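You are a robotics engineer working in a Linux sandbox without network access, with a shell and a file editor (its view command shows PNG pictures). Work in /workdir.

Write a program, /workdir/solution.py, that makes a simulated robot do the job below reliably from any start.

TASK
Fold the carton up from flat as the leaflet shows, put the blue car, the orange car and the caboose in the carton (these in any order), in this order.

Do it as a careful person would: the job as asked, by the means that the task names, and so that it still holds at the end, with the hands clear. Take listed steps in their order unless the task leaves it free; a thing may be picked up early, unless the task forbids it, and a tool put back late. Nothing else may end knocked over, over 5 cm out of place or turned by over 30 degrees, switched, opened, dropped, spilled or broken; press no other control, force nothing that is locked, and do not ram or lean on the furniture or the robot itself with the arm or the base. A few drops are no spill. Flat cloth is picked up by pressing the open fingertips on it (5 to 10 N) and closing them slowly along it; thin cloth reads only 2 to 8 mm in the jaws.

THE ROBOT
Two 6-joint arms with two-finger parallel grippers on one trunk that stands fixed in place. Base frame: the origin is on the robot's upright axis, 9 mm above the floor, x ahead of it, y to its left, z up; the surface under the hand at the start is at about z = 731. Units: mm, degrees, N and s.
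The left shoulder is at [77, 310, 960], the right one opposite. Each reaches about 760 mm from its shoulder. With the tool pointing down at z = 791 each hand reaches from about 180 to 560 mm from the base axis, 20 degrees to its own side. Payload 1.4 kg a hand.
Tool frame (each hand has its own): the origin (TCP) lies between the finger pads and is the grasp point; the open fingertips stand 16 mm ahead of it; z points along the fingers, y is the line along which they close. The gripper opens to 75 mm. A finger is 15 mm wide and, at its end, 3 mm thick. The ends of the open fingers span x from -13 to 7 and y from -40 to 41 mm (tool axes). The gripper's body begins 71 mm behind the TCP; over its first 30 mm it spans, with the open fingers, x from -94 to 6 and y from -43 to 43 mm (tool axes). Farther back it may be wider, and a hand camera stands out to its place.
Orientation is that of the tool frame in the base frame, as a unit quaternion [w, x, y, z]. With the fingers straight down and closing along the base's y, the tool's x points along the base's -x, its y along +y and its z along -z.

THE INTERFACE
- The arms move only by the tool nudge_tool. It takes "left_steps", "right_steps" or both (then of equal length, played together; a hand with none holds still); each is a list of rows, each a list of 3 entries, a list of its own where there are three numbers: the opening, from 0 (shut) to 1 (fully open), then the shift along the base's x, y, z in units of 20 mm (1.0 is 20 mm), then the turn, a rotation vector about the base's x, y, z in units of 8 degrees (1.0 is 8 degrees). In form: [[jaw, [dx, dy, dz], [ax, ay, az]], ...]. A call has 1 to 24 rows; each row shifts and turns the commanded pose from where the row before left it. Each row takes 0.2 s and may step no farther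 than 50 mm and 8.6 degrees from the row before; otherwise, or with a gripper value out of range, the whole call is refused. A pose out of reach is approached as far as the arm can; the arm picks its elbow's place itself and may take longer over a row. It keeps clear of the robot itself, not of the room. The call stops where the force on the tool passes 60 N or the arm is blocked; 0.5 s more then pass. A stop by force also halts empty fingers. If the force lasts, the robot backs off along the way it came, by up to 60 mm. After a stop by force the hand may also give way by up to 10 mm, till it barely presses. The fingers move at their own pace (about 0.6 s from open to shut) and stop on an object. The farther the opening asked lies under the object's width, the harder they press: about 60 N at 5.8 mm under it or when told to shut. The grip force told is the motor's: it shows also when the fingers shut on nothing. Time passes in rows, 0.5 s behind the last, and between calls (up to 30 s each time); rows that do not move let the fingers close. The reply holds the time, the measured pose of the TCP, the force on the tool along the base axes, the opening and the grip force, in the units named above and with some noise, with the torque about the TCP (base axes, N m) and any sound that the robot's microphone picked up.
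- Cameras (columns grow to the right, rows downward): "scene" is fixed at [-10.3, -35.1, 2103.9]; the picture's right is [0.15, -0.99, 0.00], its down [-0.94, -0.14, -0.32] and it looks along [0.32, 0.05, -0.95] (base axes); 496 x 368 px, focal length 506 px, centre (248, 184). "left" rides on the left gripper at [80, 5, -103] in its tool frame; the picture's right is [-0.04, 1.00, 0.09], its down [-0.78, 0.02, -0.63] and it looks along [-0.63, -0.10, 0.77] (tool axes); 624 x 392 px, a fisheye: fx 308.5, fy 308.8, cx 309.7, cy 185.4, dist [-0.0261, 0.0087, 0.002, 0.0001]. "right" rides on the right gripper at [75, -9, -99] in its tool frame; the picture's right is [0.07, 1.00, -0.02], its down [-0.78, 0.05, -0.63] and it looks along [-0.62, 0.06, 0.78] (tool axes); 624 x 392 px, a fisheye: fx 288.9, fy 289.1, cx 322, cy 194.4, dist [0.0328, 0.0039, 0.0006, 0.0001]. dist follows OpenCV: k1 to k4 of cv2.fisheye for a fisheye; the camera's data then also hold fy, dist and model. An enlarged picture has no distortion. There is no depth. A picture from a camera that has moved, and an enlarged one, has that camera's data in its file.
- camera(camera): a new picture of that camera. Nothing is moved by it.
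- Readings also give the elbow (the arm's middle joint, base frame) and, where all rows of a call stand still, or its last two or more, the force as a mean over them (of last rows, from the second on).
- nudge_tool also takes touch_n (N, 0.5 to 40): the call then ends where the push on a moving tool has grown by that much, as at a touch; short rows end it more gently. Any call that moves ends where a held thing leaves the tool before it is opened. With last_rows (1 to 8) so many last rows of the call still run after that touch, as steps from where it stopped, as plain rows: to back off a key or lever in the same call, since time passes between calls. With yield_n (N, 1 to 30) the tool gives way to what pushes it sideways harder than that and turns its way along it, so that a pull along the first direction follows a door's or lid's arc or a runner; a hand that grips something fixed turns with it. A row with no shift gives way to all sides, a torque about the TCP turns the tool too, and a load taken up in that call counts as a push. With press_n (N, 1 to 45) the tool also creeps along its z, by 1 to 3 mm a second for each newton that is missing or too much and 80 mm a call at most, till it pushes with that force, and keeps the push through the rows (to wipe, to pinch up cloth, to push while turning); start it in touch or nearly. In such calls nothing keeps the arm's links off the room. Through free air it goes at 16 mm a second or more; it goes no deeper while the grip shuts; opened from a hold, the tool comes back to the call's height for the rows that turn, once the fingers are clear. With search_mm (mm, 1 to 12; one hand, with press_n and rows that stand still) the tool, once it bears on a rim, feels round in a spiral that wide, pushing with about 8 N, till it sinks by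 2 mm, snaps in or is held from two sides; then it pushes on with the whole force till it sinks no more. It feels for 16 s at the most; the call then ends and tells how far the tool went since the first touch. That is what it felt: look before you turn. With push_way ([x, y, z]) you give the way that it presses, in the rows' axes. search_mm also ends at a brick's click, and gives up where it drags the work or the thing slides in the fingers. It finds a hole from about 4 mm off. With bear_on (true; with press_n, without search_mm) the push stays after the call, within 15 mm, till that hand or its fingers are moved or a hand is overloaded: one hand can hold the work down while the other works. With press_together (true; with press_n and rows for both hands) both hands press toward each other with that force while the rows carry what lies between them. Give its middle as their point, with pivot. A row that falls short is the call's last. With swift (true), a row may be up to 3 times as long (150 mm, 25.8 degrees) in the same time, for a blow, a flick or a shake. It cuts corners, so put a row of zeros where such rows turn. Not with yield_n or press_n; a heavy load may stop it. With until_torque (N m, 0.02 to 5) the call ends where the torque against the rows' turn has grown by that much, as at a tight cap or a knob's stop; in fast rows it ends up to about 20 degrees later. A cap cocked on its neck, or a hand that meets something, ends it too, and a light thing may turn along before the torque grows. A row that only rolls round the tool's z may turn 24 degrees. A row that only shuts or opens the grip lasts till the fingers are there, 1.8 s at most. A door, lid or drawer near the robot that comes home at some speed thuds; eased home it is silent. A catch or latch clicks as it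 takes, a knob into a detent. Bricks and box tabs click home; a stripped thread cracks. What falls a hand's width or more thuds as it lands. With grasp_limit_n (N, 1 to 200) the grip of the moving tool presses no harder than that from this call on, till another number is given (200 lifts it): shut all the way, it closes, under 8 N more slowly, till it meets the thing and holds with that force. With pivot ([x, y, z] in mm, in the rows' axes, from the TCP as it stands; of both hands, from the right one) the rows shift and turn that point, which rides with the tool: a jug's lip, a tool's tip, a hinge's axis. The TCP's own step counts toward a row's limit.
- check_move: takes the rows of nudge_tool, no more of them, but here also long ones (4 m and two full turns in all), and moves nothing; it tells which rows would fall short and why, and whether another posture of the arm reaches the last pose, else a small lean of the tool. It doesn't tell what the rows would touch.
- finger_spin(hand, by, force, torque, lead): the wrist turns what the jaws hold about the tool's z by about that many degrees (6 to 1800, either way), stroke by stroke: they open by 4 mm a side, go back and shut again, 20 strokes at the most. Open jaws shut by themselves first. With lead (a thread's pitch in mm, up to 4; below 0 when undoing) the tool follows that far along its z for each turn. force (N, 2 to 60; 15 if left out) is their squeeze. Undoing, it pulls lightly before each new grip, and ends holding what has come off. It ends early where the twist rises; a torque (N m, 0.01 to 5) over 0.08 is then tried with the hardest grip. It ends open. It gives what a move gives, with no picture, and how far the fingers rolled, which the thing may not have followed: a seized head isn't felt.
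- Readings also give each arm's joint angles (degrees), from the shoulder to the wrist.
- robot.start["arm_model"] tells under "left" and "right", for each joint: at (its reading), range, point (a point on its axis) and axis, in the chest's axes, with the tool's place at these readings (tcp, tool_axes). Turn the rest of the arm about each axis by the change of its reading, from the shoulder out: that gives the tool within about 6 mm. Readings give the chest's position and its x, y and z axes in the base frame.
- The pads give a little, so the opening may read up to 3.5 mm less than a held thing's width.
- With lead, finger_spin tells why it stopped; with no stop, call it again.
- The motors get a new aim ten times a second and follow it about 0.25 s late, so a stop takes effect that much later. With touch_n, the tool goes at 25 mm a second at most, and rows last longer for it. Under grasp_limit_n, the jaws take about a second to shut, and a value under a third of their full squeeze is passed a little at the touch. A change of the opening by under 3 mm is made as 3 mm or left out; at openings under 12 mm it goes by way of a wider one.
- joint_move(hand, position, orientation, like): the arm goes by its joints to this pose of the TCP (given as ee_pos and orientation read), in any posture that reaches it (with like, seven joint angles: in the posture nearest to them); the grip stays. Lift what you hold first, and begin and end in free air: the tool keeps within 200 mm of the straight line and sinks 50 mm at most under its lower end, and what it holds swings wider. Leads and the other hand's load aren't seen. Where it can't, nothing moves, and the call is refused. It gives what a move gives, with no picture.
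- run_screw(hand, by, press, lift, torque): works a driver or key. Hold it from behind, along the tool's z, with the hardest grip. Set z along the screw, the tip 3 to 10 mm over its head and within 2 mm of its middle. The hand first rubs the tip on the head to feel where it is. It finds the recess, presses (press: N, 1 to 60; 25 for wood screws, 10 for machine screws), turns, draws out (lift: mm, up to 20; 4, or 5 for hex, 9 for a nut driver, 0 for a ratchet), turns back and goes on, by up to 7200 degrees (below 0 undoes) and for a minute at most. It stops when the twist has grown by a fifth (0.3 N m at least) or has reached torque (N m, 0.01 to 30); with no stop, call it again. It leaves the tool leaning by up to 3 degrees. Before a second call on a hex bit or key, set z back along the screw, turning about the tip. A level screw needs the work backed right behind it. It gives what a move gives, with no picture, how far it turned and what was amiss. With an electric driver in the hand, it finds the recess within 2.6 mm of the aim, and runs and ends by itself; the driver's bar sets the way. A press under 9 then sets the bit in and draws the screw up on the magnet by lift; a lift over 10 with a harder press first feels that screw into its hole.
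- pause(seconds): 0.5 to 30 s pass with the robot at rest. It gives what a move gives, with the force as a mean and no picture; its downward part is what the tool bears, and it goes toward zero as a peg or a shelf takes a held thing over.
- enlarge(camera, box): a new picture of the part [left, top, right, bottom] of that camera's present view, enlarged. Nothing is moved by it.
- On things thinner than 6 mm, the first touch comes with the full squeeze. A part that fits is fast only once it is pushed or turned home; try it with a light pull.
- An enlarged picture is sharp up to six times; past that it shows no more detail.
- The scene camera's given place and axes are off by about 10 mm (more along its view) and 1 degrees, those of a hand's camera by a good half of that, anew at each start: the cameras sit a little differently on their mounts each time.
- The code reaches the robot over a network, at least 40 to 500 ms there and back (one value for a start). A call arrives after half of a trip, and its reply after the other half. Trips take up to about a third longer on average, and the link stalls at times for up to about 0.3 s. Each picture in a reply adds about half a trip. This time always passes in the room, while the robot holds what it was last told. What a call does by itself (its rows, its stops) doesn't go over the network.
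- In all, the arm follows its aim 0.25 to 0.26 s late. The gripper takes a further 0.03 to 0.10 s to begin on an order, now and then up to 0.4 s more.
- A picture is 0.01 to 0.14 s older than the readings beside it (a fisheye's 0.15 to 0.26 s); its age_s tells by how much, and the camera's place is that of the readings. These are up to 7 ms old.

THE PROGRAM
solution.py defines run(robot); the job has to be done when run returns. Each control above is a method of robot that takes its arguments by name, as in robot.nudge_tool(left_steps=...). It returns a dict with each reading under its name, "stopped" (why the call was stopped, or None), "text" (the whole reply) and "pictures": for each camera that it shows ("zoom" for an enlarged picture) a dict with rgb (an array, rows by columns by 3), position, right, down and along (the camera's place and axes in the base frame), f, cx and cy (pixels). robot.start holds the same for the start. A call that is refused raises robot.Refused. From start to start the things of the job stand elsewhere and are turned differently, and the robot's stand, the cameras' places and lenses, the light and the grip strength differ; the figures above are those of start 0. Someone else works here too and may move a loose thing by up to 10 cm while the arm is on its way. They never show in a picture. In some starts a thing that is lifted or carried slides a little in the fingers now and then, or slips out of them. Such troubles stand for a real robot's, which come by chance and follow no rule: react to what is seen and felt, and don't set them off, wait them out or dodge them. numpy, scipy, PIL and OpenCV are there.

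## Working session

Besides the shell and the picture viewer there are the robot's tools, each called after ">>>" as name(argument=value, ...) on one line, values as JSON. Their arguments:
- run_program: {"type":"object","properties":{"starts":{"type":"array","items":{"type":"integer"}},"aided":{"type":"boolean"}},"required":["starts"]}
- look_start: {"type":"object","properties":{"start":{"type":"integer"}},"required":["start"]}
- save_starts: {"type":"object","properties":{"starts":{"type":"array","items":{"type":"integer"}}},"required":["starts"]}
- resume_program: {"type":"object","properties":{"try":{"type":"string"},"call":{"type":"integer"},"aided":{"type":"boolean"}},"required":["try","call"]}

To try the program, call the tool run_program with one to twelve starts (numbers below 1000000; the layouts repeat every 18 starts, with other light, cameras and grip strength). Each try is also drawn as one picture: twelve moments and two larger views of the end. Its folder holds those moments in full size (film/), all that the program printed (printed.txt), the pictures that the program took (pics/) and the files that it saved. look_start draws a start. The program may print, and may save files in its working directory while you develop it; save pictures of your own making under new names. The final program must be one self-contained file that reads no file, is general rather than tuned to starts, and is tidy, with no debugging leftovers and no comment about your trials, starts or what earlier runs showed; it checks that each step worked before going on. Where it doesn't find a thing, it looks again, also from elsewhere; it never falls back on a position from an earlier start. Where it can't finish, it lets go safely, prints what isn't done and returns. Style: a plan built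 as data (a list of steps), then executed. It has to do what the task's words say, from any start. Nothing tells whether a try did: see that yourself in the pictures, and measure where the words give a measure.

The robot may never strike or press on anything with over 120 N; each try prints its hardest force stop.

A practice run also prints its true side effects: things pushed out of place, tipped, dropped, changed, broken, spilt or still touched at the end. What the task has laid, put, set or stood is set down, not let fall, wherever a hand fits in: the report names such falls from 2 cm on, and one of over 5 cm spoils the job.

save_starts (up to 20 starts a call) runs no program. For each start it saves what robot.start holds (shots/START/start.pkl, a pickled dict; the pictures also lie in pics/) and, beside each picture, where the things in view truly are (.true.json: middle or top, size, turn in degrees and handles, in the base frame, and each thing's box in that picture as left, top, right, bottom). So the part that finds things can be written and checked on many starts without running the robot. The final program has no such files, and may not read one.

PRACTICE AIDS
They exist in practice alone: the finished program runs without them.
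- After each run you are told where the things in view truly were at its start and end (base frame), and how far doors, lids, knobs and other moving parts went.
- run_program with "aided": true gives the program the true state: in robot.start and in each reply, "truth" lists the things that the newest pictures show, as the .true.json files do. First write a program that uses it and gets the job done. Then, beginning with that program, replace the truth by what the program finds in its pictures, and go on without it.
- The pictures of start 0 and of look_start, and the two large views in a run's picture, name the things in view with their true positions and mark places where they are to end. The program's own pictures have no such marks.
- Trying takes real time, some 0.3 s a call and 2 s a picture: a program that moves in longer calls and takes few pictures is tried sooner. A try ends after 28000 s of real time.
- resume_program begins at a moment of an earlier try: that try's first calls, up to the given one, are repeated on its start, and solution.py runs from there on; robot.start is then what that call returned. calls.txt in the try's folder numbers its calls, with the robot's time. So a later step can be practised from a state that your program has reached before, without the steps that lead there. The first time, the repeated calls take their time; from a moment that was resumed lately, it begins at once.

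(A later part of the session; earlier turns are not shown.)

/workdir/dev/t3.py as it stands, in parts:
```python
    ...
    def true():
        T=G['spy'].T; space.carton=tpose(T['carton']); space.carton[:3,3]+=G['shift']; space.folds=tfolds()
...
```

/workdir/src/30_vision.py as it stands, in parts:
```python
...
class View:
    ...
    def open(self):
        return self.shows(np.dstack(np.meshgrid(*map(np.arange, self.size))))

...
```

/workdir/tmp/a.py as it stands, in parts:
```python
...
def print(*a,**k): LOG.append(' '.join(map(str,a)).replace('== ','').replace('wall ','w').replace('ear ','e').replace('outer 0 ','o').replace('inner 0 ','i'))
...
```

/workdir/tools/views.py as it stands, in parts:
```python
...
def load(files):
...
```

```bash
cd /workdir && sed -n 250,480p src/70_folding.py
```

```text
    def effort(self, plan, panel):
        try:
            return plan(panel)[0].cost
        except NoRoom:
            return np.inf

    def better_place(self, plan, panel, effort):
        """The haul to a place where the panel is clearly easier to fold, or None."""
        space, here, hauls = self.space, self.space.carton, []
        walls = [wall for wall in WALLS if space.folds[wall] > 45]
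        grips = sorted((grip for hand in self.rig.hands for grip in self.clamps(hand, walls)), key=cost_of)[:80]
        places = self.places() if grips else []
        for _ in range(16):
            if not places or (hauls and best(hauls).cost < EASY - 8):
                break
            place = places[0].choice
            places = [other for other in places if norm(change_between(place, other.choice) * (1, 1, 0, 0, 0, 3)) > 30]
            try:
                haul = self.haul(place, grips)
            except NoRoom:
                continue
            space.carton = place
            hauls.append(haul._replace(cost=self.effort(plan, panel) + awkwardness(place) - awkwardness(here)))
            space.carton = here
        return best(hauls) if hauls and best(hauls).cost < effort - 8 else None

    def with_pin(self, options, moving):
        return self.team(options, lambda hand: self.pins(hand, moving))

    def team(self, options, *kinds):
        """The best of the options that leaves the other hand room for a hold of each kind, and those holds."""
        holds, teams = {}, []
        for work in options[:60]:
            if teams and work.cost > best(teams).cost - 5 * len(kinds):
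                break
            if work.hand not in holds:
                holds[work.hand] = [kind(self.rig.other(work.hand)) for kind in kinds]
            chosen = [partner(work, own) for own in holds[work.hand]]
            if all(chosen):
                teams.append(Option(work.cost + sum(map(cost_of, chosen)), None, None, (work, *chosen)))
        return best(teams).choice


def partner(work, holds):
    """The hold that best keeps out of the working arm's way and keeps the carton from spinning."""
    if not holds:
        return None
    places, forces = np.array([(w.pose[:3, 3], w.wrench[:3]) for w in work.ways]).swapaxes(0, 1)
    levers = places - np.array([hold.ways[-1].pose[None, :3, 3] for hold in holds])
    costs = np.abs(np.cross(levers, forces)[..., 2]).max(1) / 50 + list(map(cost_of, holds))
    balls, fitting = swept(work.hand, work.ways[::2]), []
    for batch in np.array_split(np.argsort(costs), len(holds) // 30 + 1):
        if fitting and best(fitting).cost < costs[batch[0]]:
            break
        held = swept(holds[0].hand, [holds[k].ways[end] for k in batch for end in (0, -1)])
        gaps = ball_gaps(held, balls).reshape(len(batch), -1).min(1)
        fitting += [holds[k]._replace(cost=costs[k] + max(0, 12 - gap)) for k, gap in zip(batch, gaps) if gap > 0]
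    return min(fitting, key=cost_of, default=None)


class Folder:
    """Bends the carton's creases."""

    def __init__(self, rig, space, mover, eyes):
        self.rig, self.space, self.mover, self.eyes = rig, space, mover, eyes
        self.moves = Moves(rig, space)

    def arrive(self, option, held=False, later=()):
        """Goes to an option's first waypoint, and moves the option to where that hand then sees the carton."""
        hand = option.hand
        self.mover.travel(hand, [*option.ways, *later], other_stays=held)
        self.rig.move(hand, *option.ways[:1] * 4)
        correction = self.eyes.apparent_carton(hand, held) @ np.linalg.inv(self.space.carton)
        ways = [w._replace(pose=correction @ w.pose) for w in option.ways]
        self.rig.settle(hand, ways[0])
        return option._replace(ways=ways)

    def bear_down(self, hand, force, at=TIP):
        """Presses from where the fingers have come to rest, till they sink no further; gives that place of rest."""
        for _ in range(5):
            rest, height = hand.here, hand.reading[2, 3]
            self.rig.move(hand, pushing(rest, at, -force * Z), step=8)
            if height - hand.reading[2, 3] < 0.4 * (height - hand.command[2, 3]):
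                break
        return rest

    def prise(self, wall):
        """One fingertip pins the floor while the other squeezes the wall's edge, and the hand tilts."""
        rig, flat = self.rig, self.space.folds[wall] < FLAT
        _, hand, (_, landed, tilted), angle = self.arrive(*self.moves.pinches(wall))
        frame, shut = self.space.carton @ facing(wall), PINCH_SPAN - 21

        def pressing(waypoint, hook_force, shove):
            rotation = frame[:3, :3].T @ waypoint.pose[:3, :3]
            pinned = pushing(waypoint._replace(jaw=shut), pad(rotation, PINCH_SPAN, 1), shove * frame[:3, 0] - HOLD_FORCE * Z)
            return pushing(pinned, pad(rotation, PINCH_SPAN, -1), hook_force * Z)

        rig.move(hand, landed, step=6)
        bearing = TIP if flat else pad(frame[:3, :3].T @ landed.pose[:3, :3], FULL_JAW, 1)
        self.bear_down(hand, 22, bearing)
        astride = shifted(hand.here, 3 * frame[:3, 0])
        closing = [pressing(astride, hook_force * flat, 4) for hook_force in (-5, -5, -4, -3, -2, -2)]
        rig.move(hand, closing[0]._replace(jaw=FULL_JAW), *closing[1:], grasp_limit_n=10)
        DBG('close', hand, frame, -1)
        rotation = frame[:3, :3].T @ hand.pose[:3, :3]
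        pin = pad(rotation, hand.width + 3, 1)
        pivot = within(frame, carry(hand.pose, pin))
        rig.move(hand, *[pressing(way(frame, pivot, turn(Y, tilt) @ rotation, shut, pin), 3, 10 * sin(tilt))
                         for tilt in np.r_[1, np.linspace(3, angle, 7)]])
        DBG('tilt', hand, frame, -1)
        if shut + 2 < hand.width < FULL_JAW - 3:
            self.space.folds[wall] = sprung_back(self.space.folds[wall] + angle - 2)
        free = shifted(tilted, 7 * Z)
        rig.move(hand, free._replace(jaw=shut), free, free, shifted(free, 30 * Z), grasp_limit_n=10)
        DBG('rel', hand, frame, -1)

    def take_hold(self, hold):
        """Lands the holding hand and presses; gives the hold as it was taken."""
        hand, force = hold.hand, -hold.ways[-1].wrench[2]
        self.rig.move(hand, *hold.ways[1:-1], pushing(hold.ways[-2], TIP, -10 * Z), step=10, grasp_limit_n=CARD_GRIP)
        rest = self.bear_down(hand, force)
        DBG('hold', hand, self.space.carton, 0, hold.ways[-1])
        if hold.choice:
            self.space.folds[hold.choice] = UPRIGHT
        return hold._replace(ways=hold.ways[:-1] + [rest, pushing(rest, TIP, -force * Z)])

    def let_go(self, hold):
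        loose = shifted(hold.ways[-3], 8 * Z)
        self.rig.move(hold.hand, hold.ways[-2], loose, loose._replace(jaw=hold.ways[0].jaw), hold.ways[0], step=20)

    def against(self, hold, worker, ways, squeeze=CARD_GRIP):
        """Plays the worker's waypoints while the holder pushes the other way."""
        counter = [pushing(hold.ways[-1], TIP, -0.7 * w.wrench[:3] * (1, 1, 0)) for w in ways]
        for a, b in SPLIT(ways):
            self.rig.play({worker: ways[a:b], hold.hand: counter[a:b]}, step=9, grasp_limit_n=squeeze)
            DBG('w%d' % b, worker, self.space.carton, 0, ways[b - 1])

    def take_places(self, work, hold):
        """One hand takes its hold, and the other comes to the start of its work."""
        hold = self.take_hold(self.arrive(hold))
        return self.arrive(work, held=True), hold

    def sweep(self, work, hold):
        work, hold = self.take_places(work, hold)
        self.against(hold, work.hand, work.ways)
        self.let_go(hold)

    def shift_carton(self, haul):
        """Takes the carton by a wall and slides it to another place on the board."""
        rig, hand, planned = self.rig, haul.hand, self.space.carton
        grip = self.arrive(haul.choice, later=haul.ways)
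        rig.move(hand, *grip.ways[1:-2], *[grip.ways[-3]._replace(jaw=0)] * 4, step=10, grasp_limit_n=CARD_GRIP)
        DBG('grip', hand, self.space.carton, 0, grip.ways[-3])
        *path, free, clear = haul.ways
        rig.move(hand, *path, *[shifted(path[-1], -5 * Z)] * 2, step=10, swing=3)
        self.space.carton = path[-1].pose @ np.linalg.inv(path[0].pose) @ planned
        DBG('haul', hand, self.space.carton, 0, path[-1])
        rig.move(hand, *[shifted(free, 20 * grip.choice.x * self.space.carton[:3, 0])] * 3, clear, step=20)

    def raise_wall(self, wall):
        if self.space.folds[wall] < LIFTED:
            return self.prise(wall)
        self.sweep(*self.moves.wall_sweeps(wall))
        self.space.folds.update(zip(with_ears(wall), (sprung_back(145), -5, -5)))

    def tuck_ear(self, ear):
        self.sweep(*self.moves.ear_sweeps(ear))
        self.space.folds.update({ear: sprung_back(158), Panel("wall", ear.x, 0): 62})

    def get_under(self, outer, work, hold):
        """If the side wall lies flat, the holding hand tips the carton up till the other's fingertip is under it."""
        rig, gripped, flat = self.rig, hold.ways[-3]._replace(jaw=0), self.space.folds[outer] < 20
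        if flat:
            rig.move(hold.hand, *[gripped] * 4, shifted(gripped, 42 * Z), step=10, grasp_limit_n=CARD_GRIP)
        DBG('hoist', hold.hand, self.space.carton, 0)
        rig.move(work.hand, *work.ways[1:3], step=9)
        DBG('under', work.hand, self.space.carton, 0, work.ways[2])
        if flat:
            rig.move(hold.hand, gripped, hold.ways[-1], step=10)
        DBG('down', hold.hand, self.space.carton, 0)

    def raise_side(self, outer):
        work, hold = self.take_places(*self.moves.side_sweeps(outer))
        self.get_under(outer, work, hold)
        self.against(hold, work.hand, work.ways[3:])
        self.let_go(hold)
        self.space.folds.update(zip(side_flap(outer), (sprung_back(105), 25)))

    def roll_side(self, inner):
        work, hold, *further = self.moves.rolls(inner)
        work, hold = self.take_places(work, hold)
        self.get_under(side_flap(inner)[0], work, hold)
        self.against(hold, work.hand, work.ways[3:work.choice])
        self.space.folds.update(zip(whole_side(inner), (90, 62, 90, 90)))
        for second in further:
            self.let_go(hold)
            hold = self.take_hold(self.arrive(second, held=True))
        self.against(hold, work.hand, work.ways[work.choice:], squeeze=50)
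        locked = self.seat_tabs(work.hand, work.ways[-1], self.space.carton @ facing(inner))
        self.let_go(hold)
        self.space.folds.update(zip(side_flap(inner), (90, 180) if locked else (50, 105)))

    def seat_tabs(self, hand, closed, frame):
        """The pads wipe down the doubled wall till its tabs click, and the fingertips then press it home."""
        rig, clicks = self.rig, self.rig.clicks

        def astride(rise, jaw, inward=-0.5):
            return shifted(closed, rise * Z + inward * frame[:3, 0])._replace(jaw=jaw)

        rise = 0
        for squeeze in (20, 24, 28, 32):
            rig.move(hand, *[astride(rise, 15)] * 2, astride(22, 15), *[astride(22, 0)] * 3, step=10, grasp_limit_n=squeeze)
            DBG('grip', hand, self.space.carton, 0)
            rig.move(hand, pushing(astride(7, 0), TIP, -min(1.4 * hand.squeeze, 42) * Z), step=4)
            DBG('seat', hand, self.space.carton, 0)
            rise = hand.pose[2, 3] - closed.pose[2, 3] + 5
            rig.move(hand, *[astride(rise, 0)] * 2, step=15)
            if rig.clicks > clicks:
                break
        rig.move(hand, *[astride(rise, 22)] * 2, astride(62, 22), step=25, grasp_limit_n=CARD_GRIP)
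        if rig.clicks > clicks:
            on_top = astride(48, 0, 1)
            rig.move(hand, *[astride(62, 0, 1)] * 3, on_top, pushing(on_top, TIP, -8 * Z), pushing(on_top, TIP, -28 * Z), step=5)
            DBG('top', hand, self.space.carton, 0)
            rig.move(hand, on_top, astride(75, 0), step=10)
        DBG('off', hand, self.space.carton, 0)
        return rig.clicks > clicks
```

```bash
cd /workdir && cat tools/views.py tmp/h.py tools/dry.py tmp/a.py build.sh tools/mkstate.py tmp/v.py; ls runs | tail -12; python3 - <<'E'
import json
t=json.load(open('shots/0/pics/000_scene.true.json')) if __import__('os').path.exists('shots/0/pics/000_scene.true.json') else None
print(t if t is None else json.dumps(t)[:2500])
E
ls shots/0 shots/0/pics
```

```text
# rebuilds rig/space/views from saved view_N.pkl
exec(open('tools/env.py').read())
def tfolds(T):
    g=lambda n:T.get('carton '+n,{}).get('now',0); S={1:'left ',-1:'right '}; F={-1:'front ',1:'back '}
    f={p:g(F[p.x]+'wall') for p in WALLS}; f.update({p:g(S[p.y]+F[p.x]+'ear') for p in EARS}); f.update({p:g(S[p.y]+'outer wall') for p in OUTERS})
    f.update({p:g(S[p.y]+'wall top')+g(S[p.y]+'inner wall') for p in INNERS}); return f
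_st=start(0)
def load(files):
    ds=[pickle.load(open(f,'rb')) for f in files]; d=ds[-1]
    class R:
        start=_st
        def camera(s,camera): return {'pictures':{camera:s.pic}}
        def enlarge(s,**k): return {'pictures':{'zoom':s.pic}}
    r=R(); rig=Rig(r); rig.scene_correction=d.get('scene',np.eye(4)); views=[]
    for e in ds:
        if e['cam']=='scene' and len(ds)==3: continue
        for h,(err,reading,w,j) in zip(rig.hands,e['hands']):
            h.errors,h.reading,h.width,h.jaw=err.copy(),reading,w,j; h.joints=inverse(reading,h.side)
        r.pic=e['pic']; views.append(rig.scene_view() if e['cam']=='scene' else rig.hand_view(rig.left if e['cam']=='left' else rig.right))
    space=Space(d['carton'],d['board']); space.folds={Panel(*k):v for k,v in d['folds'].items()}
    true=d['shift']@tpose(d['T']['carton']); true[2,3]=space.carton[2,3]
    return rig,space,views,true,tfolds(d['T']),d
def groups(run):
    fs=sorted(glob.glob(run+'/view_*.pkl')); out=[]; cur=[]
    for f in fs:
        d=pickle.load(open(f,'rb'))
        if d.get('tag')=='look':
            cur.append(f)
            if d['cam']==('scene' if run.split('/')[1]<'061' else 'right'): out.append(cur); cur=[]
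        elif d['cam']!='scene' and d['pic'].get('model')=='fisheye': out.append([f])
    return out
def mont(ims,cols,path='tmp/m.png',h=392,w=624):
    o=[]
    for im in ims:
        im=np.clip(im,0,255).astype(np.uint8)
        if im.ndim==2: im=np.dstack([im]*3)
        k=min(h/im.shape[0],w/im.shape[1]); im=cv2.resize(im,None,fx=k,fy=k,interpolation=cv2.INTER_AREA) if k!=1 else im
        c=np.zeros((h,w,3),np.uint8); c[:im.shape[0],:im.shape[1]]=im[:h,:w]; o.append(c)
    o+=[o[0]*0]*(-len(o)%cols)
    cv2.imwrite(path,np.vstack([np.hstack(o[i:i+cols]) for i in range(0,len(o),cols)])[...,::-1])
def draw(m):
    out=[]
    for p in m.pictures:
        im=np.ascontiguousarray(p.view.rgb*(1-.4*p.view.hidden[...,None])).astype(np.uint8); poses=m.folds
        rims,pts,n=p.expected(m.carton,poses); f=p.nearness(carry(m.carton,pts),n,2)
        for u,q in zip(p.view.project(carry(m.carton,pts)),f):
            if np.isfinite(q): cv2.circle(im,tuple(np.round(u*16).astype(int).tolist()),20,(0,80,255) if q>.5 else (255,0,0),-1,cv2.LINE_AA,4)
        out.append(im)
    return out
def I(v): return ' '.join('%d'%round(x) for x in v)
exec(open('tools/views.py').read())
def report(n,views,board,T,shift):
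    cs=CarSearch(n,views,board); c=cs.find(); t=T[n]; tp=shift@level_pose(*t['centre'],t['yaw']); vis=sum(v.shows(v.project(carry(tp,vec((-50,0,20),(0,0,20),(50,0,20))))).sum() for v in views)
    if c is None: return '%s none v%d %s'%(n[:2],vis,I(getattr(cs,'last',())))
    e=within(tp,c.pose[:3,3]); return '%s [%s] y%d r%d L%+d v%d (%s)'%(n[:2],I(e),(yaw_of(c.pose)-yaw_of(tp)+90)%180-90,c.roll,c.size[0]-t['size'][0],vis,I(cs.last))
if __name__=='__main__':
 for run in sys.argv[1:]:
  for g in [g for g in groups('runs/'+run) if len(g)>1][::2]:
    rig,space,views,true,tf,d=load(g); t=time.time(); Match(views,true,tf)
    print(d['n'],' | '.join(report(n,views,space.board,d['T'],d['shift']) for n in MODELS),'%.0fs'%(time.time()-t),flush=True)
# planner without the simulator: hands go exactly where they are told
import glob
exec(open('tools/env.py').read())
def DBG(*a): pass
def SPLIT(w,n=0): return [(0,len(w))]
def _play(self,paths,*a,**k):
    for h,w in paths.items():
        h.joints=h.solve([w[-1]])[0][0]; h.reading=h.command=forward(h.joints,h.side)[0]; h.jaw=w[-1].jaw; h.width=max(h.jaw,h.jaw+15 if h.jaw==47 else 0)
    self.clicks+=2*(k.get('grasp_limit_n')==20)
Rig.play=_play; Rig.allows=lambda *a:True
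class NoEyes:
    def __init__(s,space): s.space=space
    def apparent_carton(s,h,held): return s.space.carton
def dry(s,state=None):
    rig=Rig(Fake(start(s))); T=truth(s); space=Space(tpose(T['carton']),tpose(T['stock box kit board'],1))
    for n in('blue car','orange car','caboose'):
        if n in T: space.cars[n]=Car(level_pose(*T[n]['centre'],T[n]['yaw']),vec(*T[n]['size']))
    if state:
        st=pickle.load(open(state,'rb')); space.folds={Panel(*k):v for k,v in st['folds'].items()}
    mover=Mover(rig,space)
    return rig,space,mover,Folder(rig,space,mover,NoEyes(space))
exec(open('tools/dry.py').read())
src=open('dev/t1.py').read(); exec(src[src.index('def fold_all'):src.index('def run(')]); G={}
_print=print; LOG=[]
def print(*a,**k): LOG.append(' '.join(map(str,a)).replace('== ','').replace('wall ','w').replace('ear ','e').replace('outer 0 ','o').replace('inner 0 ','i'))
for a in sys.argv[1:]:
    s,*d=map(int,a.split(',')); rig,space,mover,f=dry(s); t=time.time(); LOG.clear()
    if d: space.carton=space.board@level_pose(d[0],d[1],0,d[2])
    c=space.carton; ok=fold_all(f,space,lambda:0)
    _print(a,c[:2,3].round(),round(yaw_of(c)),'OK' if ok else 'FAIL','|'.join(LOG),'%.0fs'%(time.time()-t),flush=True)
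#!/bin/bash
cat src/*.py "$@" > solution.py
import sys,glob,os
p=sys.argv[1]
if not p.endswith('.pkl'):
    fs=glob.glob('runs/%s*/state_*.pkl'%p); n=lambda f:int(f.split('_')[-1][:-4]); lim=int(sys.argv[2]) if len(sys.argv)>2 else 1e9
    p=max([f for f in fs if n(f)<=lim],key=n); print(p)
d=open(p,'rb').read(); open('dev/state.py','w').write('STATE=%r\n'%d)
import pickle,glob,sys,numpy as np,cv2
ims=[]
for f in sys.argv[1:]:
    d=pickle.load(open(f,'rb'))
    if d['cam']!='scene':
        im=np.array(d['pic']['rgb'],np.uint8).copy(); cv2.putText(im,'%d %s'%(d['n'],d['cam'][0]),(2,12),0,.45,(255,255,0)); ims.append(im)
ims=ims[:6]; ims+=[ims[0]*0]*(-len(ims)%2)
cv2.imwrite('tmp/m.png',np.vstack([np.hstack(ims[i:i+2]) for i in range(0,len(ims),2)])[...,::-1])
055_start0
056_start10
056_start15
056_start8
057_start10
057_start2
057_start8
058_start2
058_start8
059_start2
060_start2
061_start8
{"time_s": 0.0, "things": [{"name": "carton", "centre": [407.0, 32.0, 741.0], "size": [221.0, 163.0, 3.0], "yaw": -93.0, "tilt": 0, "foot_top_z": [740.0, 743.0], "box": [207, 157, 296, 226]}, {"name": "blue car", "centre": [557.0, -308.0, 764.0], "size": [152.0, 36.0, 44.0], "yaw": -135.0, "tilt": 0, "foot_top_z": [742.0, 786.0], "box": [358, 129, 402, 177]}, {"name": "carton inside", "top": [411.0, 32.0, 743.0], "size": [177.0, 136.0], "yaw": -93.0}, {"name": "orange car", "centre": [407.0, -367.0, 762.0], "size": [152.0, 36.0, 46.0], "yaw": 41.0, "tilt": 5, "foot_top_z": [732.0, 792.0], "box": [378, 182, 420, 234]}, {"name": "caboose", "centre": [376.0, 389.0, 768.0], "size": [147.0, 39.0, 51.0], "yaw": -83.0, "tilt": 0, "foot_top_z": [743.0, 794.0], "box": [96, 173, 150, 190]}, {"name": "carton right front ear", "centre": [288.0, -106.0, 741.0], "handles": [[290.0, -139.0, 741.0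]], "moves": "turns", "axis": [-1.0, 0.06, 0.0], "pivot": [288.0, -69.0, 741.0], "now": -0.0, "shut_open": [90.0, 0.0], "box": [280, 227, 312, 249]}, {"name": "carton right wall top", "centre": [397.0, -143.0, 741.0], "moves": "turns", "axis": [-1.0, 0.06, 0.0], "pivot": [397.0, -140.0, 741.0], "now": 0.0, "shut_open": [90.0, 0.0], "box": [308, 200, 315, 230]}, {"name": "carton right inner wall", "centre": [395.0, -177.0, 741.0], "handles": [[393.0, -199.0, 741.0]], "moves": "turns", "axis": [-1.0, 0.06, 0.0], "pivot": [397.0, -146.0, 741.0], "now": 0.0, "shut_open": [90.0, 0.0], "box": [310, 203, 336, 232]}, {"name": "carton right outer wall", "centre": [399.0, -109.0, 741.0], "moves": "turns", "axis": [-1.0, 0.06, 0.0], "pivot": [401.0, -79.0, 741.0], "now": 0.0, "shut_open": [90.0, 0.0], "box": [285, 171, 313, 231]}, {"name": "carton front wall", "centre": [295.0, 38.0, 741.0], "moves": "turns", "axis": [0.06, 1.0, 0.0], "pivot": [326.0, 37.0, 741.0], "now": -0.0, "shut_open": [90.0, 0.0], "box": [203, 211, 284, 248]}, {"name": "carton left inner wall", "centre": [419.0, 240.0, 741.0], "handles": [[421.0, 262.0, 741.0]], "moves": "turns", "axis": [1.0, -0.06, 0.0], "pivot": [417.0, 210.0, 741.0], "now": 0.0, "shut_open": [90.0, 0.0], "box": [163, 151, 196, 205]}, {"name": "carton right back ear", "centre": [509.0, -119.0, 741.0], "handles": [[503.0, -151.0, 741.0]], "moves": "turns", "axis": [-1.0, 0.06, 0.0], "pivot": [513.0, -82.0, 741.0], "now": -0.0, "shut_open": [90.0, 0.0], "box": [295, 152, 313, 171]}, {"name": "stock box kit board", "centre": [403.0, 30.0, 735.0], "siz
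shots/0:
pics
start.pkl

shots/0/pics:
000_left.json
000_left.png
000_left.true.json
000_right.json
000_right.png
000_right.true.json
000_scene.json
000_scene.png
000_scene.true.json
```

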